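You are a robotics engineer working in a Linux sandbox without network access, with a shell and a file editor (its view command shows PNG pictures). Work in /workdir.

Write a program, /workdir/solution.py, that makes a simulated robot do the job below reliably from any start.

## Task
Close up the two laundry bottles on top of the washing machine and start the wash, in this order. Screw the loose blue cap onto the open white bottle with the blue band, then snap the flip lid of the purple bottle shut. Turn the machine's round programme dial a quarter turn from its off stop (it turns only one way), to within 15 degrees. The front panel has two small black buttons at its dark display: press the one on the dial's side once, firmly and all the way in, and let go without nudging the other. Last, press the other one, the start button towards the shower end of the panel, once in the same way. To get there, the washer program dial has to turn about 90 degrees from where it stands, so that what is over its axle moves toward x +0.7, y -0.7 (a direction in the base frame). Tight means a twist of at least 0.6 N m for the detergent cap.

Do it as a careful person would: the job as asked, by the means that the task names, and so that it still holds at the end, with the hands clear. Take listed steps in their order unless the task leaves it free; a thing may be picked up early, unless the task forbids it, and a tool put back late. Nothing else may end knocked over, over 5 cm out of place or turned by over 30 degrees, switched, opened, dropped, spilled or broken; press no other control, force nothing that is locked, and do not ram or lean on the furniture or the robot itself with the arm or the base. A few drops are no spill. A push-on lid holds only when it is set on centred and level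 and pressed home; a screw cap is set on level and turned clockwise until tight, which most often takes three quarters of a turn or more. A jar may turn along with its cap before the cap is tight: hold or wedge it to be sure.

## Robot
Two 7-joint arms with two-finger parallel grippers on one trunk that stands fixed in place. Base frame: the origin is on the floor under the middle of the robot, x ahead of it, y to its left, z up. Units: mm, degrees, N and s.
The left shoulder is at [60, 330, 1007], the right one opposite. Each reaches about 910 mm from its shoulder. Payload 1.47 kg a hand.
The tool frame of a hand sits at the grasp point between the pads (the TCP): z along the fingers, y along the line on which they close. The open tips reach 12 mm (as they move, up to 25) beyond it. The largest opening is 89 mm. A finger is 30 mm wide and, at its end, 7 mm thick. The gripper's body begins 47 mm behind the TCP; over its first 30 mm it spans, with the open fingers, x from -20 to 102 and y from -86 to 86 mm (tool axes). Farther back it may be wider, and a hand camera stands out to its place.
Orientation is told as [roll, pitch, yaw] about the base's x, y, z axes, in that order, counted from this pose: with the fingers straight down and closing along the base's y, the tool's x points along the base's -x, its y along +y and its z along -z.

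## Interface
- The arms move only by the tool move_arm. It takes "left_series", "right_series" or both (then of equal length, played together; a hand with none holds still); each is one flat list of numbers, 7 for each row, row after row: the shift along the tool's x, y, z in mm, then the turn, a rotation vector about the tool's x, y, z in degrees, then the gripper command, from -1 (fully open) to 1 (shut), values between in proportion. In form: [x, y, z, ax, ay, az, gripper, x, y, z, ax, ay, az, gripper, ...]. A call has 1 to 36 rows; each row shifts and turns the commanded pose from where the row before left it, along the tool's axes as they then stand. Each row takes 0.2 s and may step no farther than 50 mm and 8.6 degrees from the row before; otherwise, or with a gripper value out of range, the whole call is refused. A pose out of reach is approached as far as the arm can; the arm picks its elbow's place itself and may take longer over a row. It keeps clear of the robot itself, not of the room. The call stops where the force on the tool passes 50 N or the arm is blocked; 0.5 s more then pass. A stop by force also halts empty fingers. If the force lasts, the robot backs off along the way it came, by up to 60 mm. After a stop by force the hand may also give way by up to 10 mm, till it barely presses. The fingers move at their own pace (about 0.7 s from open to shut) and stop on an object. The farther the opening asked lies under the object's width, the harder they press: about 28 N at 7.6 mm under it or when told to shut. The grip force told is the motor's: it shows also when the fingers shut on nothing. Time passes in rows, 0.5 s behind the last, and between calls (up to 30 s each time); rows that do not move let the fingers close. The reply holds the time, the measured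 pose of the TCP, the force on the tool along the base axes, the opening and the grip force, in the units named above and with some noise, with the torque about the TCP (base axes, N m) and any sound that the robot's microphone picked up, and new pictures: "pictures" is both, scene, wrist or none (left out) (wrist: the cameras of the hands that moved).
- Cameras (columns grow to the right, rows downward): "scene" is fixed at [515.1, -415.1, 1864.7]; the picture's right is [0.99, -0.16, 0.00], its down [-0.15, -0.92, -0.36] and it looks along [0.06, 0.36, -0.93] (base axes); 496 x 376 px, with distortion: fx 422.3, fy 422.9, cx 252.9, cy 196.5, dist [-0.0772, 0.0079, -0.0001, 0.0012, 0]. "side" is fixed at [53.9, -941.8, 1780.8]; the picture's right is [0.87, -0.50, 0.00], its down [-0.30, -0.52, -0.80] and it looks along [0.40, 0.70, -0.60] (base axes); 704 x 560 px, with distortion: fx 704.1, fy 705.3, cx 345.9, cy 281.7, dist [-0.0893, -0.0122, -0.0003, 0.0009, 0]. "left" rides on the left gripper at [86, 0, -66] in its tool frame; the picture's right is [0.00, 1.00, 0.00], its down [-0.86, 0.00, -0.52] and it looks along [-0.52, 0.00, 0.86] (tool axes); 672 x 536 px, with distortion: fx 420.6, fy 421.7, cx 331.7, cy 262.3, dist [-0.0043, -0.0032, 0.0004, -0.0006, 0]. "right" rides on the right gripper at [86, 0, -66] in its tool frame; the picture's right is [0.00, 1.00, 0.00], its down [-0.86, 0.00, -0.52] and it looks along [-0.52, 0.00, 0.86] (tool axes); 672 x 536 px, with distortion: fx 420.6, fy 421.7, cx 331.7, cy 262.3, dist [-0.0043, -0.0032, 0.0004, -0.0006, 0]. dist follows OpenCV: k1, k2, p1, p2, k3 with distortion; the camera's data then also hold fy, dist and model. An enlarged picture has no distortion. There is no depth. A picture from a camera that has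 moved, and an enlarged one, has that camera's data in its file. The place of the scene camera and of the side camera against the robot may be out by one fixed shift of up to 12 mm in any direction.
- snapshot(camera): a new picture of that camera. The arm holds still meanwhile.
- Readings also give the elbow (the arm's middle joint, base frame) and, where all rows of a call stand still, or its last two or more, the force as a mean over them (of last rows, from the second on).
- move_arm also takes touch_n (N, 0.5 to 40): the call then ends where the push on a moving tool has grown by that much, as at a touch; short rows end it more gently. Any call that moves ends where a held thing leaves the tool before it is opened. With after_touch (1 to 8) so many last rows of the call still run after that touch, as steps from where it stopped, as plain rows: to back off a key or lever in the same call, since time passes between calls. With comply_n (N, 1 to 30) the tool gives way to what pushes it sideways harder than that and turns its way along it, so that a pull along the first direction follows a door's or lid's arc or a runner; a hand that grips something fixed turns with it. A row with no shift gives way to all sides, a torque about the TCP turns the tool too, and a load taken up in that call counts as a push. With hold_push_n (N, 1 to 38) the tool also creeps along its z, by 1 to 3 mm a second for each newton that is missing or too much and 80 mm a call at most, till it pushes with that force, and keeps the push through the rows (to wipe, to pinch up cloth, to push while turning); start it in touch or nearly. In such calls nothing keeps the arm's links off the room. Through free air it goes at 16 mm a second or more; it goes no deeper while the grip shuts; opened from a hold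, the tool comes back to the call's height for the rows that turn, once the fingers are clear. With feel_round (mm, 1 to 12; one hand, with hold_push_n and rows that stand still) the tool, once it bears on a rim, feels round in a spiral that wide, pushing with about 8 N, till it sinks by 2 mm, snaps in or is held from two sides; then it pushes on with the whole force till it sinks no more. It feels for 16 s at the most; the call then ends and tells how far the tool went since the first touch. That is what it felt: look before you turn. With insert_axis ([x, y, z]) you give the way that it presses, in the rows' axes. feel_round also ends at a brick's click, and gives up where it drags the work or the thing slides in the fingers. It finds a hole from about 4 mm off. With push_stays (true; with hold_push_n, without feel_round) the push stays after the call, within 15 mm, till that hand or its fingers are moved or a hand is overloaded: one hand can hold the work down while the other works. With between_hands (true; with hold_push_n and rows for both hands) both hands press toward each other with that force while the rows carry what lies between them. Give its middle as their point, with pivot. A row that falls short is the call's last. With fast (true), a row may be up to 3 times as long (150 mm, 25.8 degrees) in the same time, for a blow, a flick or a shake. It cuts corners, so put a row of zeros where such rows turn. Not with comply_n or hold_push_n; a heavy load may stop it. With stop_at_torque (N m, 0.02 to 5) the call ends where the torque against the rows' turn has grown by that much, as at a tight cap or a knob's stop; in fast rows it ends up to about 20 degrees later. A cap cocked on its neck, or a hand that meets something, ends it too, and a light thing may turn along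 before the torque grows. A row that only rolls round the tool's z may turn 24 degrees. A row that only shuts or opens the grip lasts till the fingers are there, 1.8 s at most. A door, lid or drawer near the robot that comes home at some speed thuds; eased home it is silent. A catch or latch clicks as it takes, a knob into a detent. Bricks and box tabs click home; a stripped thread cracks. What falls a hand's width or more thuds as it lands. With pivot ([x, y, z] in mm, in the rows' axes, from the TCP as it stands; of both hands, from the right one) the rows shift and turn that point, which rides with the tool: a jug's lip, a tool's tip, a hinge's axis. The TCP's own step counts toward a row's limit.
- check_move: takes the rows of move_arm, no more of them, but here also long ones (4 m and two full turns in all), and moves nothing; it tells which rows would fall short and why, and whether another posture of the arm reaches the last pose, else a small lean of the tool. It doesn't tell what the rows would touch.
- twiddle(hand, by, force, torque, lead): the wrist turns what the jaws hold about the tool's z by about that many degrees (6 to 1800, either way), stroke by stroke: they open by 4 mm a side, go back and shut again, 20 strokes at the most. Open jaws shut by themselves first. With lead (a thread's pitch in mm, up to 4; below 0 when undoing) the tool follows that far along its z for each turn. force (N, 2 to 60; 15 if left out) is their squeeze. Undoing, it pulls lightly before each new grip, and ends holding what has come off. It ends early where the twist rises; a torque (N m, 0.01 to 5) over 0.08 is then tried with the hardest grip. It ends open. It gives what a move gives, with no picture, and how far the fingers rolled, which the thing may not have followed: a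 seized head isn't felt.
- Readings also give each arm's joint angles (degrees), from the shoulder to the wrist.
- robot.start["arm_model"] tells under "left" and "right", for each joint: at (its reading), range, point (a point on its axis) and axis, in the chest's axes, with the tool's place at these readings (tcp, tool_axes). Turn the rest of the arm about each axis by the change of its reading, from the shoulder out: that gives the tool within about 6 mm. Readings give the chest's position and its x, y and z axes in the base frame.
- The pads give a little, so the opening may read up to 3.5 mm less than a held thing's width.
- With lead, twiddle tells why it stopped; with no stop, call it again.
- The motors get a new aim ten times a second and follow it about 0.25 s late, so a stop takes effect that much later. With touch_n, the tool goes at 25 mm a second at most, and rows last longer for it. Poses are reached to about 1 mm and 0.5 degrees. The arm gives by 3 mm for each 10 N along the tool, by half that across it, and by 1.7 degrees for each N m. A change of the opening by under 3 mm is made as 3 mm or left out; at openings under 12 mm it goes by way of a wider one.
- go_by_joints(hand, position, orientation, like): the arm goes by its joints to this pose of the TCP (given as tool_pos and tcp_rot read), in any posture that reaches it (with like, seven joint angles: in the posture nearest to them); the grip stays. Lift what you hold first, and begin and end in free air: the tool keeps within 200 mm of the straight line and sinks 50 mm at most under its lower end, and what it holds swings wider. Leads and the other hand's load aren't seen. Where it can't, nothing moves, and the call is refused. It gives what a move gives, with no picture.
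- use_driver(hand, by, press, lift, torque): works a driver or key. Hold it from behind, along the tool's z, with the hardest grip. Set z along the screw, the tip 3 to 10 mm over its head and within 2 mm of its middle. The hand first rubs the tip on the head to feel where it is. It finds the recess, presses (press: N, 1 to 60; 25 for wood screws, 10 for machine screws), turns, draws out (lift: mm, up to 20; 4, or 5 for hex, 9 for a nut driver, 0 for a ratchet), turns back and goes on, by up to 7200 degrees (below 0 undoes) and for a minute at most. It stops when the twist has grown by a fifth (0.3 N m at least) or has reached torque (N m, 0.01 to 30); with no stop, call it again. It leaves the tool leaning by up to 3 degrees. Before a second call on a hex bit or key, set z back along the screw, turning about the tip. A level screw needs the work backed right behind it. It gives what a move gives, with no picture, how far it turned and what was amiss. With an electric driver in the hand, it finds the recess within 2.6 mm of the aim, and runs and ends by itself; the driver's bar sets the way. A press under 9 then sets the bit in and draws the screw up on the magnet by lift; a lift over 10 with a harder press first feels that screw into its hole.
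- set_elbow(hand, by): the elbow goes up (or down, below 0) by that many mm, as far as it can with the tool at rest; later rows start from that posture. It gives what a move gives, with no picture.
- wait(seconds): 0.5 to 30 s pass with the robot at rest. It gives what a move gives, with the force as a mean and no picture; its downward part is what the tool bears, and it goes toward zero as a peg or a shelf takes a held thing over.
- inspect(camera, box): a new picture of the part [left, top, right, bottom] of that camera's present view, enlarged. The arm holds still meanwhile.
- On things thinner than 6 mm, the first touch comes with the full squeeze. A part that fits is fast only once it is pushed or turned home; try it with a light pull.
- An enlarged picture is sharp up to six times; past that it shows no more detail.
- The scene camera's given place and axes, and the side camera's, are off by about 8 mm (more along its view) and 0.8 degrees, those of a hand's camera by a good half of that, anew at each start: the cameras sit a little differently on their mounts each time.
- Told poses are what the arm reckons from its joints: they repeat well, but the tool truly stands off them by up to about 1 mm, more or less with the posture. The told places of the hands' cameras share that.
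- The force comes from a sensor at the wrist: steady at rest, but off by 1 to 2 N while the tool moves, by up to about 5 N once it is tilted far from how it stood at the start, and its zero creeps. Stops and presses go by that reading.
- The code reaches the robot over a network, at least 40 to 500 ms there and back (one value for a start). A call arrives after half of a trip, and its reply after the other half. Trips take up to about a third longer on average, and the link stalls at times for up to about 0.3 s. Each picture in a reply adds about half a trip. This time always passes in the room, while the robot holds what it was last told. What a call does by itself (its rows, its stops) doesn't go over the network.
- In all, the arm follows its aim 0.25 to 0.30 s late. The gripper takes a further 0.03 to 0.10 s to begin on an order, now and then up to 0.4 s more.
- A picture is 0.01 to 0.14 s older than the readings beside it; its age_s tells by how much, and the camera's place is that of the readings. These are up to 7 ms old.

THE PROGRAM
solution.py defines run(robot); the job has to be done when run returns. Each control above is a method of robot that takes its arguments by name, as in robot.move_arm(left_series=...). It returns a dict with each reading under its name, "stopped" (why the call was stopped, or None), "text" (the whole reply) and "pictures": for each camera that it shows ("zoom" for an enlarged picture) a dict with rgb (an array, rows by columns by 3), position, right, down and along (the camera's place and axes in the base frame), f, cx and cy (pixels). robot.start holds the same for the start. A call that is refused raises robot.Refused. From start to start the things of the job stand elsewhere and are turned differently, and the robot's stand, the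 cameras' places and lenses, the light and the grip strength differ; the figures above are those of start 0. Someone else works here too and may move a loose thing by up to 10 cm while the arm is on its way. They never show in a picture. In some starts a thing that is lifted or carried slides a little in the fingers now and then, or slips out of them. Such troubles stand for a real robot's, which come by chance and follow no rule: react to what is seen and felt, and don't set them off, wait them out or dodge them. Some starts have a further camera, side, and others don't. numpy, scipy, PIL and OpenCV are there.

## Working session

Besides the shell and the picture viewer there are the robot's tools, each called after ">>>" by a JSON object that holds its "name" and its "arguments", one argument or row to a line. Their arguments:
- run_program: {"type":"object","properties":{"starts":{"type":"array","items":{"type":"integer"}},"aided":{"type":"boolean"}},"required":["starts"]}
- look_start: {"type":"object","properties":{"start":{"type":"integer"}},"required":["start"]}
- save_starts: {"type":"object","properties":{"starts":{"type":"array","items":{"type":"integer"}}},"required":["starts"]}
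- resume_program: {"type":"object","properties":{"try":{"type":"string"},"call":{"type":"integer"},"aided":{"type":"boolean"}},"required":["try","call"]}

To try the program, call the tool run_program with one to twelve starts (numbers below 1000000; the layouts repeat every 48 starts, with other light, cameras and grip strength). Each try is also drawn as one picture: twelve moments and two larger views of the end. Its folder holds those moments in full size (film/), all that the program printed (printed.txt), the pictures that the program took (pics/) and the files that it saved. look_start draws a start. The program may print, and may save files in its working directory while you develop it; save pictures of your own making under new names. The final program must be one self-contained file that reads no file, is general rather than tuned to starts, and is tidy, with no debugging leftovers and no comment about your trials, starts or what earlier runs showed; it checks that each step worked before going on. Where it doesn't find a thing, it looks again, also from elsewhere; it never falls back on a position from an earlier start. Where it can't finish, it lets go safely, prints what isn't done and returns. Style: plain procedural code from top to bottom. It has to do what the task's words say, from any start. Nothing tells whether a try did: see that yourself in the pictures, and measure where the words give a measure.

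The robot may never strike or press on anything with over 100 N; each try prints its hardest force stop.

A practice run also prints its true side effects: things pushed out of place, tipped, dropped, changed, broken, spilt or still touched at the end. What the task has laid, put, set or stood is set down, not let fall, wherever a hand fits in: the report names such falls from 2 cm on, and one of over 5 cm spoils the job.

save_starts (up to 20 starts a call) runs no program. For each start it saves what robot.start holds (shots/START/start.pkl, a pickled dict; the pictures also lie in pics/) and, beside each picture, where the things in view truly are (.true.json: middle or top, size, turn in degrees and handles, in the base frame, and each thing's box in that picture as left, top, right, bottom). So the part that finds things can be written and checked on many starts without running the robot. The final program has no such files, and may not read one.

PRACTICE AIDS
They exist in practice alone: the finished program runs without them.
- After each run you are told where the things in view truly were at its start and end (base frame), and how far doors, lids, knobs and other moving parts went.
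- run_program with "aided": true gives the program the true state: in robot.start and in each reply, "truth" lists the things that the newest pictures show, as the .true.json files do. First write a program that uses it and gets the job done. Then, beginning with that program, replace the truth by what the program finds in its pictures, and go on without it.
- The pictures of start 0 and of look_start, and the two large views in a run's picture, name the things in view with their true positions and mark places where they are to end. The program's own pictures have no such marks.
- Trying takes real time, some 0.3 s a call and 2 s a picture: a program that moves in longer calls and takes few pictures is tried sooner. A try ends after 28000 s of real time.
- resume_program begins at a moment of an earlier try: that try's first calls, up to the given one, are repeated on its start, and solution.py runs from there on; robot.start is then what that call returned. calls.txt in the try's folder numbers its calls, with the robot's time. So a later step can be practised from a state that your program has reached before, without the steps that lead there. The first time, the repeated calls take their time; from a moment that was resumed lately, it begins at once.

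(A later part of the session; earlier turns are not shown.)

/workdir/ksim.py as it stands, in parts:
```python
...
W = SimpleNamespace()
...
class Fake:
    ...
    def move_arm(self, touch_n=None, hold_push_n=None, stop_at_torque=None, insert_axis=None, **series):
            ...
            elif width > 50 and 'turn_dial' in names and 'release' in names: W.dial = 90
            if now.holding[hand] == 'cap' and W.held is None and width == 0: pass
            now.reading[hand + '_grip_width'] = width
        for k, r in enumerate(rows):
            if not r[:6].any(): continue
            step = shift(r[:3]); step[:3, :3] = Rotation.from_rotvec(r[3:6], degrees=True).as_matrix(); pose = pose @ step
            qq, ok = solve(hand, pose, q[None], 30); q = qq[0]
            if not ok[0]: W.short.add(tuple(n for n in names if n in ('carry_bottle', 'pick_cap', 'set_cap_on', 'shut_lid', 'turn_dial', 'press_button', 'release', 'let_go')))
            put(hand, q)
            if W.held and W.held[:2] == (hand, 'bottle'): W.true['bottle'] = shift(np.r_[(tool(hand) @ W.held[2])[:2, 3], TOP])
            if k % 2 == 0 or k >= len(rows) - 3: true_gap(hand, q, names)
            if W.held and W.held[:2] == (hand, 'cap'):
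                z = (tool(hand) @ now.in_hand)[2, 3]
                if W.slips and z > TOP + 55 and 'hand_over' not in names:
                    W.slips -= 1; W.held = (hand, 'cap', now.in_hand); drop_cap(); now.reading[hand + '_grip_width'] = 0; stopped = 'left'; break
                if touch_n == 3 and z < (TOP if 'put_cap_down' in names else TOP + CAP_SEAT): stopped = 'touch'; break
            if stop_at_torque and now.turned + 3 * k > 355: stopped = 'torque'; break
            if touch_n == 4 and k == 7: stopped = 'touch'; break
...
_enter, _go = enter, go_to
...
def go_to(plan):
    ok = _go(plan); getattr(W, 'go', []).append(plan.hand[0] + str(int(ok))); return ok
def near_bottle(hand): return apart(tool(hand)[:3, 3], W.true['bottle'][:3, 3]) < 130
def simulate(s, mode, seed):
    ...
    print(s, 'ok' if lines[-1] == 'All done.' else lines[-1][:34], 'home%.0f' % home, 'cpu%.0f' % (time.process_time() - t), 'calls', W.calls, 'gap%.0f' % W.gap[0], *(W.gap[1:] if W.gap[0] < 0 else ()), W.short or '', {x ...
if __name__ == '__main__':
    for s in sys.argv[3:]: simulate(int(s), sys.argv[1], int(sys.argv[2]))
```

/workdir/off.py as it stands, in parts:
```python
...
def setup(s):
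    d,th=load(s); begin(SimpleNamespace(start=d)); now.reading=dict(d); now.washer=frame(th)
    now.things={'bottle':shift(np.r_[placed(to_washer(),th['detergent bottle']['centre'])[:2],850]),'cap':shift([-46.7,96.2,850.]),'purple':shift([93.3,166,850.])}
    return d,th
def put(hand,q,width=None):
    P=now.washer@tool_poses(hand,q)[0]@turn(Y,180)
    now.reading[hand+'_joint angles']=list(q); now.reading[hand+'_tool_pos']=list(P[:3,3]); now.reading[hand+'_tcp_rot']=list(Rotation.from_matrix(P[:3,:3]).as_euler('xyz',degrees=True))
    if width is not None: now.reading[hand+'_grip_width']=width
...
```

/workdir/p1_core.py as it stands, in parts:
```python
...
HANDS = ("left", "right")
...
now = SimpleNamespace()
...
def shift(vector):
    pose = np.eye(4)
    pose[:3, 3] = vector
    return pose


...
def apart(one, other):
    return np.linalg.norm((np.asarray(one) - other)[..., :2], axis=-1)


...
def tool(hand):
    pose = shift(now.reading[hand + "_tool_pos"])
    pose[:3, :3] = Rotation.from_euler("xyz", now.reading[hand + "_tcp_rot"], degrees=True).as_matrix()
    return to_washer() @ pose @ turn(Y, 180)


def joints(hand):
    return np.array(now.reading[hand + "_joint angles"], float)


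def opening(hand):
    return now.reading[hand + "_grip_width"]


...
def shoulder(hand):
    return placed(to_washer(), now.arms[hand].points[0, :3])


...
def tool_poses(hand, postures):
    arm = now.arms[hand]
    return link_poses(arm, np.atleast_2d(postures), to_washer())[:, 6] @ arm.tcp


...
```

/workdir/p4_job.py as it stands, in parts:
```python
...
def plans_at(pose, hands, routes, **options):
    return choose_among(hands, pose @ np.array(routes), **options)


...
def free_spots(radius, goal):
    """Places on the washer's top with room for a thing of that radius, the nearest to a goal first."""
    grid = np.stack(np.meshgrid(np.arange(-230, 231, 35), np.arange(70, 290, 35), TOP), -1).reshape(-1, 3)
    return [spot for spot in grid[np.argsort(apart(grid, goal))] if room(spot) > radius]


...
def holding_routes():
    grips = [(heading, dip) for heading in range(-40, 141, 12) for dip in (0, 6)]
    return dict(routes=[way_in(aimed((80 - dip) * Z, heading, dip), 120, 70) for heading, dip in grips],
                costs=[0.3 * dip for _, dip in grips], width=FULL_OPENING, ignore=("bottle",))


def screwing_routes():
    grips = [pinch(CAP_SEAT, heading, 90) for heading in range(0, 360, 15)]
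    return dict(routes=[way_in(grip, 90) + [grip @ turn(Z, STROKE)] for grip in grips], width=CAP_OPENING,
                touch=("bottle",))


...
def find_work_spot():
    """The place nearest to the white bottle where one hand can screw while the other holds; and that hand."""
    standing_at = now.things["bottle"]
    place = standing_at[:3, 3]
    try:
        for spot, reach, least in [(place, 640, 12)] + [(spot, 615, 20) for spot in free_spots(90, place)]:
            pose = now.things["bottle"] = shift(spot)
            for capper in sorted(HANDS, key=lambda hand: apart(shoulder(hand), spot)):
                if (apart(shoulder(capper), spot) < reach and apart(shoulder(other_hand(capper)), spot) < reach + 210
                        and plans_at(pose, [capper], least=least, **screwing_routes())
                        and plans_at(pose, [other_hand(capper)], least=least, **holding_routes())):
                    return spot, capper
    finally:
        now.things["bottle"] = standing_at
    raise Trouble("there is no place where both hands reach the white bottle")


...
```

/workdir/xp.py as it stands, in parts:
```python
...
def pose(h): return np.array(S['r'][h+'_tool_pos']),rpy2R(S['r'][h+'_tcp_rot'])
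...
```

```bash
kill -- -$(cat /tmp/bash_jobs.1000/8645211ac71a/pid); cd /workdir && export OMP_NUM_THREADS=1 OPENBLAS_NUM_THREADS=1 && cat > t44.py <<'EOF'
import sys; sys.argv = ['x', 'jb', '2']
exec(open('/workdir/ksim.py').read().replace("if __name__ == '__main__':", "if False:"))
_f = find_work_spot
def find_work_spot():
    try: return _f()
    except Trouble:
        e = sys.stderr
        print('things', {k: v[:2, 3] for k, v in now.things.items()}, now.parked, now.holding, now.cap_height, [opening(h) for h in HANDS], [tool(h)[:3, 3] for h in HANDS], shoulder('left'), file=e)
        place = now.things['bottle'][:3, 3]
        for spot in free_spots(90, place):
            if apart(shoulder('left'), spot) < 615:
                P = now.things['bottle'] = shift(spot)
                print(spot, round(apart(shoulder('left'), spot)), round(apart(shoulder('right'), spot)), [round(p.gap, 1) for p in plans_at(P, ['left'], **screwing_routes())][:3], [round(p.gap, 1) for p in plans_at(P, ['right'], **holding_routes())][:3], file=e)
        raise SystemExit
simulate(2, 'jb', 2)
EOF
python t44.py
```

```text
things {'bottle': array([-172.5,  247.5]), 'purple': array([ 94. , 164.2])} {'left': False, 'right': False} {'left': None, 'right': None} 175.0 [np.float64(89.0), 88.9] [array([-198. ,  240.6, 1142.5]), array([ -39.5, -217.2, 1332.4])] [-688.1  -90.4 1007. ]
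[-160.  210.  850.] 608 769 [] [np.float64(15.3), np.float64(15.3), np.float64(15.3)]
[-195.  210.  850.] 577 767 [np.float64(17.1), np.float64(17.1), np.float64(17.1)] [np.float64(15.3), np.float64(15.3), np.float64(15.3)]
[-230.  210.  850.] 548 767 [np.float64(17.2), np.float64(17.2), np.float64(17.1)] [np.float64(15.3), np.float64(15.3), np.float64(15.4)]
[-160.  175.  850.] 591 735 [] [np.float64(15.3), np.float64(15.3), np.float64(15.3)]
[-195.  175.  850.] 560 733 [np.float64(17.2), np.float64(17.1), np.float64(17.2)] [np.float64(15.3), np.float64(15.3), np.float64(15.3)]
[-230.  175.  850.] 529 732 [np.float64(17.1), np.float64(17.2), np.float64(17.1)] [np.float64(20.9), np.float64(20.9), np.float64(15.3)]
[-160.  140.  850.] 576 700 [np.float64(17.2), np.float64(17.2), np.float64(17.2)] [np.float64(15.3), np.float64(15.3), np.float64(15.3)]
[-195.  140.  850.] 544 698 [np.float64(17.1), np.float64(17.1), np.float64(17.2)] [np.float64(15.3), np.float64(15.3), np.float64(15.3)]
[-125.  140.  850.] 608 704 [] [np.float64(15.3), np.float64(15.3), np.float64(15.4)]
[-230.  140.  850.] 513 697 [np.float64(17.2), np.float64(17.2), np.float64(17.2)] [np.float64(20.9), np.float64(15.3), np.float64(15.3)]
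[-160.  105.  850.] 563 665 [np.float64(17.1), np.float64(17.1), np.float64(17.2)] [np.float64(15.4), np.float64(15.2), np.float64(15.3)]
[-195.  105.  850.] 530 663 [np.float64(17.1), np.float64(17.1), np.float64(17.2)] [np.float64(15.3), np.float64(15.3), np.float64(15.3)]
[-125.  105.  850.] 596 669 [] [np.float64(15.3), np.float64(15.3), np.float64(15.3)]
[-230.  105.  850.] 498 662 [np.float64(17.2), np.float64(17.1), np.float64(17.2)] [np.float64(15.3), np.float64(15.3), np.float64(15.3)]
[-160.   70.  850.] 552 630 [np.float64(17.1), np.float64(17.1), np.float64(17.2)] [np.float64(20.3), np.float64(20.3), np.float64(20.3)]
[-195.   70.  850.] 519 628 [np.float64(17.2), np.float64(17.2), np.float64(17.1)] [np.float64(20.3), np.float64(20.3), np.float64(20.3)]
[-125.   70.  850.] 585 634 [np.float64(17.1), np.float64(17.1), np.float64(17.1)] [np.float64(20.2), np.float64(20.3), np.float64(20.3)]
[-230.   70.  850.] 485 627 [np.float64(17.2), np.float64(17.2), np.float64(17.2)] [np.float64(20.3), np.float64(15.3), np.float64(15.3)]
```

```bash
cd /workdir && export OMP_NUM_THREADS=1 OPENBLAS_NUM_THREADS=1 && python - <<'EOF'
s = open('/workdir/ksim.py').read()
s = s.replace("            put(hand, q)\n            if W.held and W.held[:2] == (hand, 'bottle')", "            if V and not ok[0]: print('short', hand, [n for n in cs][:4], k, q, pose[:3, 3], np.abs(tool_poses(hand, q)[0] - pose).max().round(1), W.last, file=sys.stderr)\n            put(hand, q)\n            if W.held and W.held[:2] == (hand, 'bottle')")
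s = s.replace("    ok = _go(plan);", "    ok = _go(plan); W.last = (plan.entry, round(plan.gap), round(plan.reserve), joints(plan.hand));")
open('/workdir/ksim.py', 'w').write(s)
EOF
(python ksim.py jsv 1 45 > /tmp/a.txt 2>&1 & python ksim.py jsv 1 40 > /tmp/b.txt 2>&1; wait); cut -c1-420 /tmp/a.txt | sed -n '1,2p;$p'; cut -c1-420 /tmp/b.txt | sed -n '1,2p;$p'; python -c "
from off import *
setup(0); print(now.arms['left'].limits.T)"
sed -i 's/\[(place, 640, 12)\] + \[(spot, 615, 20) for/[(place, 640, 10)] + [(spot, 615, 14) for/' p4_job.py; grep -n "615" p4_job.py
```

```text
45 ok home1 cpu21 calls 237 gap3  
45 ok home1 cpu21 calls 237 gap3  
short right ['move_arm', 'call', 'play', 'press_button'] 1 [  29.8  101.6   70.5   24.6    1.3   16.  -127.5] [135.6 -26.4 756.8] 1.0 (array([  -6.5,   86.5,   69.3,   84.9,   15.9,   -5.3, -141.8]), 18, 17, array([  -6.5,   86.5,   69.3,   84.9,   15.9,   -5.3, -141.8]))
40 ok home1 cpu23 calls 211 gap3 {('press_button',)}  drop[34. 38.]side
40 ok home1 cpu23 calls 211 gap3 {('press_button',)}  drop[34. 38.]side
[[-175. -116. -175.   -3. -175.  -95. -175.]
 [ 175.  118.  175.  181.  175.  178.  175.]]
116:        for spot, reach, least in [(place, 640, 10)] + [(spot, 615, 14) for spot in free_spots(90, place)]:
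```

```bash
cd /workdir && for d in runs/029_* runs/020_start21 runs/020_start22 runs/020_start31 runs/020_start40 runs/020_start45; do echo -n "$(basename $d): "; grep -E "^   go |press_button/approach" $d/log.txt | grep -B1 "press_button/approach" | grep " go " | awk '{printf "%s %s %s %s %s | ", $2, $4, $5, $6, $7}'; echo; done
```

```text
029_start14405: right head0 dip38 gap19 res31 | right head11 dip26 gap35 res31 | 
029_start14457: 
029_start14506: right head-0 dip28 gap19 res27 | right head11 dip26 gap35 res24 | 
029_start14557: right head12 dip14 gap17 res41 | right head12 dip14 gap36 res25 | 
029_start14606: right head-12 dip14 gap18 res56 | right head0 dip18 gap34 res25 | 
029_start14655: right head-0 dip18 gap14 res30 | right head16 dip9 gap36 res23 | 
029_start14704: right head0 dip38 gap19 res41 | right head1 dip18 gap37 res34 | 
029_start14754: 
029_start14803: right head-0 dip28 gap20 res27 | right head0 dip18 gap36 res30 | 
029_start14855: right head-0 dip38 gap21 res30 | right head0 dip18 gap37 res26 | 
029_start14904: right head-0 dip28 gap19 res29 | right head7 dip17 gap37 res24 | 
029_start14953: right head10 dip26 gap19 res25 | left head19 dip21 gap31 res27 | 
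020_start21: left head-0 dip28 gap20 res32 | left head0 dip38 gap20 res28 | left head19 dip21 gap31 res26 | 
020_start22: left head10 dip26 gap18 res24 | left head27 dip28 gap12 res25 | 
020_start31: left head-0 dip38 gap21 res53 | left head19 dip21 gap32 res26 | 
020_start40: left head10 dip26 gap20 res26 | left head27 dip28 gap9 res25 | 
020_start45: right head19 dip21 gap21 res15 | left head34 dip18 gap9 res8 | 
```

```bash
cd /workdir && ls && cat sweep.sh build.sh && wc -l p*.py
```

```text
bak2
bak3
build.sh
carve.py
dbg.py
dev.py
e1.py
e2.py
e3.py
e4.py
e5.py
e6.py
exp_drop.py
exp_head.py
exp_move.py
fcal.pkl
fcal.py
fcal2.py
fedges.npy
kin.py
ksim.py
lg.sh
log.py
mont.py
off.py
old_cam.py
old_p4_a.txt
p1_core.py
p2_vision.py
p3_things.py
p4_job.py
pics
runs
shots
show.py
solution.py
start0
summ.py
sweep.sh
t1.py
t10.py
t11.py
t12.py
t13.py
t14.py
t15.py
t16.py
t17.py
t18.py
t19.py
t2.py
t20.py
t21.py
t22.py
t23.py
t24.py
t25.py
t26.py
t27.py
t28.py
t29.py
t3.py
t30.py
t31.py
t32.py
t33.py
t34.py
t35.py
t36.py
t37.py
t38.py
t39.py
t4.py
t40.py
t41.py
t42.py
t43.py
t44.py
t5.py
t6.py
t7.py
t8.py
t9.py
vox.pkl
xp.py
#!/bin/sh
# sweep.sh MODE seed
cd /workdir; export OMP_NUM_THREADS=1 OPENBLAS_NUM_THREADS=1
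python ksim.py $1 $2 $(seq 0 2 47) > /tmp/ka_$1_$2.txt 2>&1 & python ksim.py $1 $2 $(seq 1 2 47) > /tmp/kb_$1_$2.txt 2>&1; wait
cat /tmp/ka_$1_$2.txt /tmp/kb_$1_$2.txt | sort -n > /tmp/k_$1_$2.txt
echo "$1 $2: ok $(grep -c ' ok ' /tmp/k_$1_$2.txt) of $(wc -l < /tmp/k_$1_$2.txt)"; grep -vE ' ok home([0-9]|[0-3][0-9]) cpu[0-9]+ calls [0-9]+ gap[0-9]+ *$' /tmp/k_$1_$2.txt | cut -c1-230
#!/bin/sh
cd /workdir; cat p1_core.py p2_vision.py p3_things.py p4_job.py $1 > solution.py; python -c "import ast;ast.parse(open('solution.py').read())"; wc -l solution.py
  520 p1_core.py
  259 p2_vision.py
  213 p3_things.py
  501 p4_job.py
 1493 total
```

```bash
cd /workdir && cat p1_core.py
```

```text
"""Close both laundry bottles on the washing machine and start the wash.

Millimetres, degrees, newtons. Once the washer is found, all geometry is in its frame: the origin is on the
floor under the dial's axle, x runs along the panel towards the shower, y into the machine, z up.
Poses are 4 x 4 matrices.
"""
from functools import partial
from types import SimpleNamespace

import cv2
import numpy as np
from scipy.ndimage import map_coordinates
from scipy.optimize import least_squares
from scipy.sparse.csgraph import dijkstra
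from scipy.spatial.transform import Rotation

HANDS = ("left", "right")
X, Y, Z = np.eye(3)
FULL_OPENING, CAP_OPENING = 89.0, 56.0

# Dimensions of the washer.
TOP = 850.0
TOP_SIDES, TOP_DEPTH = (-297.0, 297.0), 335.0
DISPLAY = (106.5, 275.0), (742.0, 824.0)
DIAL, DIAL_SECTIONS = np.array([0, -20, 783.0]), [(-7, 22.5), (-3, 25.7), (3, 25.7), (6, 23)]
BUTTONS = {"temperature": np.array([135, -2.5, 758]), "start": np.array([248, -2.5, 758])}

# Dimensions of the things on it, each measured from the middle of its foot.
CAP_RADIUS, CAP_HEIGHT = 20.9, 22.0
BOTTLE_RADIUS, BAND, STRIPE = 40.0, (20.0, 35.0), 110.0
MOUTH_RADIUS, MOUTH_HEIGHT, CAP_SEAT, PITCH = 16.3, 190.0, 175.0, 4.0
PURPLE_SECTIONS = [(112, 46, 28.4), (155, 46, 28.4), (212.5, 29.5, 18)]
COLLAR_RADIUS, COLLAR = 18.4, (213.0, 231.0)
HINGE, LID, LID_OPEN = np.array([0, 18.8, 233]), (234.7, 240.0), 120.0

# A hand's camera in the tool frame, and the edges of one open finger that it sees: two ends, number of samples.
MOUNT = np.array([[0, -0.85584, -0.51724, 86.64], [1, 0, 0, 0], [0, -0.51724, 0.85584, -66.51], [0, 0, 0, 1]])
FINGER_EDGES = [((13.66, 52.35, 10.79), (13.68, 52.40, -0.19), 8), ((13.69, 53.42, -6.19), (13.73, 53.50, -21.16), 10),
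                ((13.36, 51.50, 12.61), (13.36, 48.50, 12.61), 4), ((10.99, 44.53, 12.00), (-10.01, 44.56, 11.99), 12),
                ((-15.05, 44.34, 5.97), (-15.07, 44.28, -20.04), 14)]

# Furniture round the washer: name, lowest corner, highest corner, rounding.
FURNITURE = [
    ("washer", (-298, -4, 0), (300, 600, TOP), 0),
    ("door", (-90, -35, 0), (90, 0, 734), 0),
    ("door", (-170, -50, 0), (170, 0, 716), 0),
    ("door", (-265, -60, 0), (265, 0, 670), 0),
    ("dial", (-18, -22, 765), (18, 0, 801), 8),
    ("shelves", (-322, 335, 0), (342, 600, 2200), 0),
    ("handles", (-45, 290, 1460), (75, 335, 1690), 0),
    ("jar", (204, 270, TOP), (204, 270, 975), 50),
    ("shower", (350, -440, 0), (1500, 700, 2200), 0),
    ("wall", (-2000, 560, 0), (2000, 900, 2500), 0),
    ("wall", (-2000, -1500, 0), (2000, -960, 2500), 0),
    ("wall", (-2000, -1500, 0), (-1120, 900, 2500), 0),
    ("floor", (-2000, -2000, 0), (2000, 2000, 560), 0),
]
# The robot's table, mast and head, and the space behind it, in the base frame.
TRUNK = [((-110, -455, 0), (165, 455, 740), 0), ((-70, 0, 0), (-70, 0, 1700), 35),
         ((-70, -40, 1620), (40, 40, 1900), 70), ((-900, -900, 0), (-290, 900, 2500), 0)]
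# Rows of spheres that cover the right arm with all joints at zero (the left is its mirror image),
# measured from the shoulder: link, first centre, last centre, radius, count.
ARM_SPHERES = [
    (0, (0, 0, -200), (0, 0, 0), 66, 4), (1, (0, 80, 0), (0, 75, 70), 58, 2), (1, (0, 35, 115), (0, 0, 135), 54, 2),
    (1, (0, 0, 180), (0, 0, 180), 48, 1), (2, (0, 5, 225), (45, 30, 288), 52, 3),
    (2, (52, -20, 293), (52, -20, 293), 48, 1), (3, (52, -65, 293), (52, -112, 293), 48, 2),
    (3, (15, -112, 332), (-25, -105, 372), 50, 2), (3, (-25, -55, 380), (-25, 8, 385), 52, 2),
    (3, (-25, 0, 435), (-25, 0, 480), 48, 2), (4, (-25, -35, 520), (-25, -55, 590), 42, 3),
    (4, (-25, -50, 635), (-25, 25, 635), 43, 3), (5, (-65, 0, 635), (-101, 0, 635), 44, 2),
    (5, (-101, 0, 670), (-101, 0, 740), 43, 3)]
PAD_SPHERES = 16
JOINT_WEIGHT = np.array([1.0, 1.0, 0.8, 0.8, 0.5, 0.5, 0.25])
TRAVEL_MARGIN = 30.0
STROKE, TIGHT = 90, 0.75

now = SimpleNamespace()


class Trouble(Exception):
    """A step could not be done."""


# ------------------------------------------------------------------ geometry

def unit(vector):
    return np.asarray(vector, float) / np.linalg.norm(vector)


def placed(pose, points):
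    return np.asarray(points, float) @ pose[:3, :3].T + pose[:3, 3]


def shift(vector):
    pose = np.eye(4)
    pose[:3, 3] = vector
    return pose


def turn(axis, degrees, centre=(0, 0, 0)):
    pose = np.eye(4)
    pose[:3, :3] = Rotation.from_rotvec(unit(axis) * np.radians(degrees)).as_matrix()
    pose[:3, 3] = centre - pose[:3, :3] @ centre
    return pose


def aimed(point, heading, dip, roll=0.0):
    """Tool pose at a point. With all angles zero it points along +y with its camera on top;
    heading turns it towards +x, dip points it down and roll turns it about its fingers."""
    level = np.eye(4)
    level[:3, :3] = np.stack([Z, X, Y], 1)
    return shift(point) @ turn(Z, -heading) @ turn(X, -dip) @ level @ turn(Z, roll)


def backed(pose, distance):
    return pose @ shift((0, 0, -distance))


def raised(pose, height):
    return shift((0, 0, height)) @ pose


def between(start, end, step=20.0, angle=5.0):
    """Poses along the straight move from start (left out) to end; both may be stacks of poses."""
    start, end = np.broadcast_arrays(start, end)
    move = end[..., :3, 3] - start[..., :3, 3]
    spin = Rotation.from_matrix(end[..., :3, :3] @ np.swapaxes(start[..., :3, :3], -1, -2)).as_rotvec()
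    count = int(np.ceil(max(1, np.linalg.norm(move, axis=-1).max() / step,
                            np.degrees(np.linalg.norm(spin, axis=-1).max()) / angle)))
    poses = np.repeat(start[None], count, 0)
    for pose, part in zip(poses, np.arange(1, count + 1) / count):
        pose[..., :3, 3] += move * part
        pose[..., :3, :3] = Rotation.from_rotvec(spin * part).as_matrix() @ start[..., :3, :3]
    return list(poses)


def ring(centre, radius, first=X, second=Y, count=48):
    angle = np.linspace(0, 2 * np.pi, count, endpoint=False)[:, None]
    return centre + radius * (np.cos(angle) * first + np.sin(angle) * second)


def apart(one, other):
    return np.linalg.norm((np.asarray(one) - other)[..., :2], axis=-1)


# ------------------------------------------------------------------ readings

def to_washer():
    return np.linalg.inv(now.washer)


def tool(hand):
    pose = shift(now.reading[hand + "_tool_pos"])
    pose[:3, :3] = Rotation.from_euler("xyz", now.reading[hand + "_tcp_rot"], degrees=True).as_matrix()
    return to_washer() @ pose @ turn(Y, 180)


def joints(hand):
    return np.array(now.reading[hand + "_joint angles"], float)


def opening(hand):
    return now.reading[hand + "_grip_width"]


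def force(hand):
    return to_washer()[:3, :3] @ now.reading[hand + "_ft_force"]


def torque(hand):
    return to_washer()[:3, :3] @ now.reading[hand + "_ft_torque"]


def other_hand(hand):
    return HANDS[1 - HANDS.index(hand)]


def shoulder(hand):
    return placed(to_washer(), now.arms[hand].points[0, :3])


# ------------------------------------------------------------------ arm model

def read_arm(start, hand):
    model = start["arm_model"][hand]
    chest = shift(start["chest position"])
    chest[:3, :3] = np.transpose(start["chest axes"])
    points = placed(chest, model["point"])
    axes = np.array([unit(chest[:3, :3] @ axis) for axis in model["axis"]])
    twists = np.zeros((7, 4, 4))
    twists[:, :3, :3] = np.cross(np.eye(3), axes[:, None])
    twists[:, :3, 3] = np.cross(points, axes)
    tcp = shift(model["tcp"])
    tcp[:3, :3] = Rotation.from_matrix(np.transpose(model["tool_axes"])).as_matrix()
    arm = SimpleNamespace(at=np.array(model["at"]), limits=np.array(model["range"]), twists=twists, axes=axes,
                          points=np.c_[points, np.ones(7)], tcp=chest @ tcp)
    at_zero = link_poses(arm, np.zeros((1, 7)), np.eye(4))[0]
    mirror = [1, -1 if hand == "left" else 1, 1]
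    spheres = [(link, placed(np.linalg.inv(at_zero[link]), points[0] + centre * mirror), radius)
               for link, first, last, radius, count in ARM_SPHERES for centre in np.linspace(first, last, count)]
    arm.links, arm.centres, arm.radii = (np.array(column) for column in zip(*spheres))
    return arm


def link_poses(arm, postures, frame):
    angle = np.radians(postures - arm.at)[..., None, None]
    poses = np.eye(4) + np.sin(angle) * arm.twists + (1 - np.cos(angle)) * (arm.twists @ arm.twists)
    for link in range(7):
        frame = poses[:, link] = frame @ poses[:, link]
    return poses


def tool_poses(hand, postures):
    arm = now.arms[hand]
    return link_poses(arm, np.atleast_2d(postures), to_washer())[:, 6] @ arm.tcp


def solve(hand, goals, postures, rounds):
    """Least joint motion from each posture to its goal pose. Returns the postures and which ones got there."""
    arm, frame = now.arms[hand], to_washer()
    postures = postures.copy()
    goals = np.broadcast_to(goals, (len(postures), 4, 4))
    active = np.arange(len(postures))
    for _ in range(rounds):
        links = link_poses(arm, postures[active], frame)
        pose, goal = links[:, 6] @ arm.tcp, goals[active]
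        spin = Rotation.from_matrix(goal[:, :3, :3] @ pose[:, :3, :3].transpose(0, 2, 1)).as_rotvec()
        error = np.c_[goal[:, :3, 3] - pose[:, :3, 3], 200 * spin]
        off = np.linalg.norm(error, axis=1) > 0.7
        active, links, pose, error = active[off], links[off], pose[off], error[off]
        if not len(active):
            break
        axes = np.einsum("nlij,lj->nli", links[..., :3, :3], arm.axes)
        levers = pose[:, None, :3, 3] - np.einsum("nlij,lj->nli", links[..., :3, :], arm.points)
        jacobian = np.concatenate([np.cross(axes, levers), 200 * axes], 2)
        damped = jacobian.transpose(0, 2, 1) @ jacobian + 60 * np.eye(6)
        change = np.degrees(jacobian @ np.linalg.solve(damped, error[..., None]))[..., 0]
        change *= np.minimum(1, 20 / np.abs(change).max(1, keepdims=True))
        postures[active] = np.clip(postures[active] + change, arm.limits[:, 0] + 5, arm.limits[:, 1] - 5)
    return postures, ~np.isin(np.arange(len(postures)), active)


def tip_reach(width):
    """How far the fingertips stand beyond the TCP at an opening."""
    return np.sqrt(55 ** 2 - (width / 2 - 9) ** 2) - 30


def hand_spheres(width):
    """Spheres (x, y, z, radius) that cover a hand, in its tool frame; the fingers' ends come first."""
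    half, tip = width / 2, tip_reach(width)
    pads = [(x, side * (half + 4), tip - back, 7) for side in (-1, 1) for x in (-9, 9) for back in (6, 16, 26, 36)]
    links = [(0, side * y, z, radius) for side in (-1, 1)
             for y, z, radius in ((half + 10, tip - 50, 17), (half + 24, tip - 72, 19), (half / 2 + 32, -80, 20))]
    body = [(0, y, -66, 21) for y in (-30, 0, 30)] + [(0, y, z, 37) for y in (-17, 17) for z in (-88, -118)]
    camera = [(92, 0, -78, 24), (62, 0, -103, 15), (-44, -10, -97, 25), (-44, 10, -97, 25)]
    return np.array(pads + links + body + camera, float)


def body_spheres(hand, postures, width):
    """Centres (posture, sphere, 3), radii and link numbers of the spheres of hand and arm."""
    arm, spheres = now.arms[hand], hand_spheres(width)
    links = np.r_[np.full(len(spheres), 6), arm.links]
    centres = np.r_[placed(arm.tcp, spheres[:, :3]), arm.centres]
    poses = link_poses(arm, postures, to_washer())
    moved = np.empty((len(postures), len(links), 3))
    for link in range(7):
        moved[:, links == link] = centres[links == link] @ poses[:, link, :3, :3].transpose(0, 2, 1) \
            + poses[:, link, None, :3, 3]
    return moved, np.r_[spheres[:, 3], arm.radii], links


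def loose_things():
    """The things on the washer in the form of FURNITURE. Till all are found, the whole top counts as taken."""
    cap_top = MOUTH_HEIGHT if now.cap_height is None else now.cap_height + CAP_HEIGHT
    lid = placed(lid_pose(now.lid_angle), LID[0] * Z)
    capsules = {"bottle": [((0, 0, 0), 115, 41), ((0, 0, 0), cap_top - 10, 24)],
                "cap": [((0, 0, 0), 20 if now.cap_lying else 4, 26)],
                "purple": [((-18, 0, 0), 165, 30), ((18, 0, 0), 165, 30), ((0, 0, 0), 190, 32), (lid, 0, 24)]}
    boxes = [(name, placed(pose, foot), placed(pose, foot) + length * Z, radius)
             for name, pose in now.things.items() for foot, length, radius in capsules.get(name, ())]
    if not {"bottle", "purple"} <= set(now.things) - now.sought:
        boxes.append(("unknown", (TOP_SIDES[0], 0, TOP), (TOP_SIDES[1], TOP_DEPTH, TOP + 280), 0))
    return boxes


def box_distance(points, low, high):
    outside = points - np.clip(points, low, high)
    return np.sqrt(np.einsum("...i,...i", outside, outside))


def sphere_gaps(centres, radii, others, other_radii):
    square = (centres ** 2).sum(-1)[..., None] + (others ** 2).sum(-1)[..., None, :] \
        - 2 * centres @ np.swapaxes(others, -1, -2)
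    return np.sqrt(np.maximum(square, 0)) - radii[:, None] - other_radii


def clearance(hand, postures, width=None, touch=(), ignore=()):
    """Smallest gap between the arm and anything else, for each posture.
    The fingers' ends may meet the things named in touch; those named in ignore are left out."""
    centres, radii, links = body_spheres(hand, np.atleast_2d(postures), opening(hand) if width is None else width)
    gaps = np.full(centres.shape[:2], np.inf)
    for name, low, high, rounding in FURNITURE + loose_things():
        if name not in ignore:
            part = slice(PAD_SPHERES if name in touch else 0, None)
            gaps[:, part] = np.minimum(gaps[:, part], box_distance(centres[:, part], low, high) - rounding)
    in_base = placed(now.washer, centres)
    for low, high, rounding in TRUNK:
        gaps = np.minimum(gaps, box_distance(in_base, low, high) - rounding - 10)
    gaps = (gaps - radii)[:, links > 0].min(1)
    other, padded = other_hand(hand), radii + 8 * (links < 6)
    others = body_spheres(other, joints(other)[None], opening(other))[0][0]
    counted = links <= (0 if "other arm" in ignore else 6)
    gaps = np.minimum(gaps, sphere_gaps(centres, padded, others[counted], padded[counted]).min((1, 2)))
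    hand_end = (links == 6) & (np.arange(len(links)) >= PAD_SPHERES // 2)
    for far, near, spare in ((links >= 4, links <= 1, 10), (links == 6, (links == 2) | (links == 3), 5),
                             (hand_end & (radii < 30), links == 4, -10)):
        gaps = np.minimum(gaps, sphere_gaps(centres[:, far], radii[far], centres[:, near], radii[near]).min((1, 2))
                          - spare)
    return gaps


# ------------------------------------------------------------------ planning

def trace(hand, postures, waypoints, ignore=(), **at_work):
    """Follow straight tool moves through the waypoints (posture, waypoint, 4, 4) as the arm would. The first two
    are for looking; the fingers' width and what they may touch at work hold from there on.
    Returns the last postures and, for each, the least clearance (-inf if it falls short) and joint reserve."""
    limits, postures = now.arms[hand].limits, postures.copy()
    gaps, reserve = np.full(len(postures), np.inf), np.full(len(postures), np.inf)
    last = tool_poses(hand, postures)
    for number, waypoint in enumerate(np.swapaxes(waypoints, 0, 1)):
        shape = dict(at_work if number > 1 else {}, ignore=ignore)
        for poses in between(last, waypoint):
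            alive = np.flatnonzero(gaps > 0)
            if not len(alive):
                return postures, gaps, reserve
            after, reached = solve(hand, poses[alive], postures[alive], 8)
            reached &= np.abs(after - postures[alive]).max(1) < 22
            postures[alive] = after
            gaps[alive] = np.where(reached, np.minimum(gaps[alive], clearance(hand, after, **shape)), -np.inf)
            to_limit = np.minimum(after - limits[:, 0], limits[:, 1] - after).min(1)
            reserve[alive] = np.minimum(reserve[alive], np.minimum(to_limit, after[:, 3] - 12))
        last = waypoint
    return postures, gaps, reserve


def can_make_way(hand):
    return not now.holding[hand] and not now.parked[hand]


def choose(hand, routes, costs=0.0, least=6.0, **shape):
    """Plans that run one of the routes (lists of tool poses), the best first: it keeps clearest of everything and
    begins near the present posture. The other arm is left out of account as long as it can make way."""
    routes, limits, here = np.array(routes), now.arms[hand].limits, joints(hand)
    costs = np.broadcast_to(costs, len(routes))
    aside = ("other arm",) if can_make_way(other_hand(hand)) else ()
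    wrists = routes[..., :3, 3] - 247 * routes[..., :3, 2]
    in_reach = np.flatnonzero((np.linalg.norm(wrists - shoulder(hand), axis=-1) < 700).all(1))
    if not len(in_reach):
        return []
    index = np.tile(in_reach, max(4, 600 // len(in_reach)))
    spread = now.random.choice([15, 40, 80], (len(index), 1)) * (np.arange(len(index)) >= len(in_reach))[:, None]
    seeds = np.clip(here + spread * now.random.normal(size=(len(index), 7)), limits[:, 0] + 20, limits[:, 1] - 20)
    entries, reached = solve(hand, routes[index, 0], seeds, 40)
    entry_gaps = clearance(hand, entries, ignore=aside)
    keep = reached & (entry_gaps > least)
    if not keep.any():
        return []
    index, entries, entry_gaps = index[keep], entries[keep], entry_gaps[keep]
    _, gaps, reserve = trace(hand, entries, routes[index], **{**shape, "ignore": shape.get("ignore", ()) + aside})
    effort = np.linalg.norm((entries - here) * JOINT_WEIGHT, axis=1)
    score = (np.minimum(gaps, 20) + 0.3 * np.minimum(np.minimum(gaps, entry_gaps), 40) + 0.6 * np.minimum(reserve, 25)
             - 0.07 * effort - costs[index])
    order = [i for i in np.argsort(-score) if gaps[i] > least and reserve[i] > 6]
    return [SimpleNamespace(hand=hand, route=routes[index[i]], entry=entries[i], score=score[i], gap=gaps[i],
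                            reserve=reserve[i], shape=shape) for i in order[:6]]


def choose_among(hands, routes, *arguments, **shape):
    plans = [plan for hand in hands for plan in choose(hand, routes, *arguments, **shape)]
    return sorted(plans, key=lambda plan: -plan.score)


def joint_steps(start, end, step):
    count = max(1, int(np.ceil(np.abs((end - start) * [1, 1, 1, 1, 1, 1, 0.4]).max() / step)))
    return np.linspace(start, end, count + 1)[1:]


def joint_way(hand, goal):
    """Postures that lead clear of everything to the goal posture (shortest way in a random roadmap), or None."""
    ends, limits = np.array([joints(hand), goal]), now.arms[hand].limits
    end_gaps = clearance(hand, ends)

    def spare(postures):
        from_ends = np.linalg.norm((postures[:, None] - ends) * JOINT_WEIGHT, axis=2)
        return clearance(hand, postures) - np.minimum(TRAVEL_MARGIN, (end_gaps - 2 + 0.5 * from_ends).min(1))

    for spread in (12, 25, 45):
        nodes = ends[0] + now.random.random((400, 1)) * (ends[1] - ends[0]) + now.random.normal(0, spread, (400, 7))
        nodes = np.clip(nodes, limits[:, 0] + 12, limits[:, 1] - 12)
        nodes = np.r_[ends, nodes[spare(nodes) > 5][:80]]
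        length = np.linalg.norm((nodes[:, None] - nodes) * JOINT_WEIGHT, axis=2) ** 1.1 + 8
        checked = set()
        for _ in range(200):
            before = dijkstra(length, indices=1, return_predecessors=True)[1]
            if before[0] < 0:
                break
            way = [0]
            while way[-1] != 1:
                way.append(before[way[-1]])
            for edge in zip(way, way[1:]):
                if edge not in checked and spare(joint_steps(*nodes[list(edge)], 2.5)).min() < 0:
                    length[edge] = length[edge[::-1]] = 0
                    break
                checked.add(edge)
            else:
                return nodes[way]
    return None


# ------------------------------------------------------------------ moving

def call(control, **arguments):
    now.reading = {**now.reading, "pictures": {}, "heard": "", **getattr(now.robot, control)(**arguments)}
    now.clicks += "click" in now.reading["heard"]
    for hand in HANDS:
        if now.holding[hand] == "cap" and opening(hand) < 30:
            now.holding[hand], now.cap_fell = None, True
            raise Trouble("the cap has slipped out of the fingers")
    return now.reading


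def play(hand, rows, **options):
    """Run rows of tool steps (x, y, z, ax, ay, az) at the hand's present grip. Returns why they stopped, or None."""
    for first in range(0, len(rows), 36):
        series = [float(value) for row in rows[first:first + 36] for value in (*row, now.grip[hand])]
        if call("move_arm", **{hand + "_series": series}, **options)["stopped"]:
            return now.reading["stopped"]
    return None


def glide(hand, *waypoints, step=30.0, angle=7.0, **options):
    """Move the tool in straight lines through the waypoints and let it settle. Returns why it stopped, or None."""
    poses = [tool(hand)]
    for waypoint in waypoints:
        poses += between(poses[-1], waypoint, step, angle)
    steps = [np.linalg.inv(before) @ after for before, after in zip(poses, poses[1:])]
    rows = [np.r_[each[:3, 3], Rotation.from_matrix(each[:3, :3]).as_rotvec(degrees=True)] for each in steps]
    return play(hand, rows + 2 * [np.zeros(6)], **options)


def set_opening(hand, width, **options):
    now.grip[hand] = 1 - 2 * width / FULL_OPENING
    return play(hand, np.zeros((2, 6)), **options)


def walk(hand, way):
    """Go along a joint way in short steps; in long ones the arm may settle for quite another posture."""
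    if way is None:
        return False
    for posture in np.concatenate([joint_steps(start, end, 10) for start, end in zip(way, way[1:])]):
        pose = now.washer @ tool_poses(hand, posture)[0] @ turn(Y, 180)
        angles = Rotation.from_matrix(pose[:3, :3]).as_euler("xyz", degrees=True)
        try:
            call("go_by_joints", hand=hand, position=pose[:3, 3].tolist(), orientation=angles.tolist(),
                 like=posture.tolist())
        except now.robot.Refused:
            return False
        if now.reading["stopped"] or np.abs(joints(hand) - posture).max() > 12:
            return False
    return True


def runs_well(plan, posture):
    """Whether the plan's route can be run from a posture about as well as planned, with the other arm where it is."""
    _, gap, reserve = trace(plan.hand, posture[None], plan.route[None], **plan.shape)
    return gap[0] > min(0.8 * plan.gap, 20) and reserve[0] > min(0.8 * plan.reserve, 15)


def go_to(plan):
    """Bring the hand to the first pose of a plan: straight if that will do, else by a way round."""
    hand = plan.hand
    now.parked[hand] = False
    end, gap, reserve = trace(hand, joints(hand)[None], plan.route[None, :1])
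    end_gap = min(clearance(hand, [joints(hand), plan.entry]).min() - 2, TRAVEL_MARGIN)
    if gap[0] > max(end_gap, 0) and reserve[0] > 6 and runs_well(plan, end[0]):
        if glide(hand, plan.route[0]):
            return False
    elif not runs_well(plan, plan.entry) or not walk(hand, joint_way(hand, plan.entry)):
        return False
    return np.abs(tool(hand) - plan.route[0]).max() < 3 and runs_well(plan, joints(hand))


def park(hand):
    """Take an arm back to its own side of the robot."""
    side = 1 if hand == "left" else -1
    poses = [to_washer() @ aimed((ahead, side * out, 1270), heading, 90)
             for ahead in (240, 300) for out in (400, 470) for heading in range(0, 360, 45)]
    now.parked[hand] = any(go_to(plan) for plan in choose(hand, [[pose] for pose in poses], least=20))
    return now.parked[hand]


def enter(plans):
    """Bring a hand to the first pose of the best plan that it finds a way to, and return that plan."""
    for plan in plans:
        other = other_hand(plan.hand)
        if go_to(plan) or (can_make_way(other) and park(other) and go_to(plan)):
            return plan
    raise Trouble("the arms find no clear way there")


def begin(robot):
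    now.robot, now.reading, now.random = robot, robot.start, np.random.default_rng(0)
    now.washer, now.things, now.cap_height, now.lid_angle = np.eye(4), {}, None, LID_OPEN
    now.arms = {hand: read_arm(robot.start, hand) for hand in HANDS}
    now.grip, now.holding, now.parked = dict.fromkeys(HANDS, -1.0), dict.fromkeys(HANDS), dict.fromkeys(HANDS)
    now.sought, now.in_hand, now.cap_fell, now.cap_lying = set(), None, False, False
    now.clicks, now.turned, now.bottle_home, now.off_stop, now.pressed = 0, 0.0, None, None, set()
    now.mounts, now.mount_fit, now.brightest = {}, dict.fromkeys(HANDS, 0.55), {}
    for hand in HANDS:
        calibrate(hand, robot.start["pictures"][hand])
```

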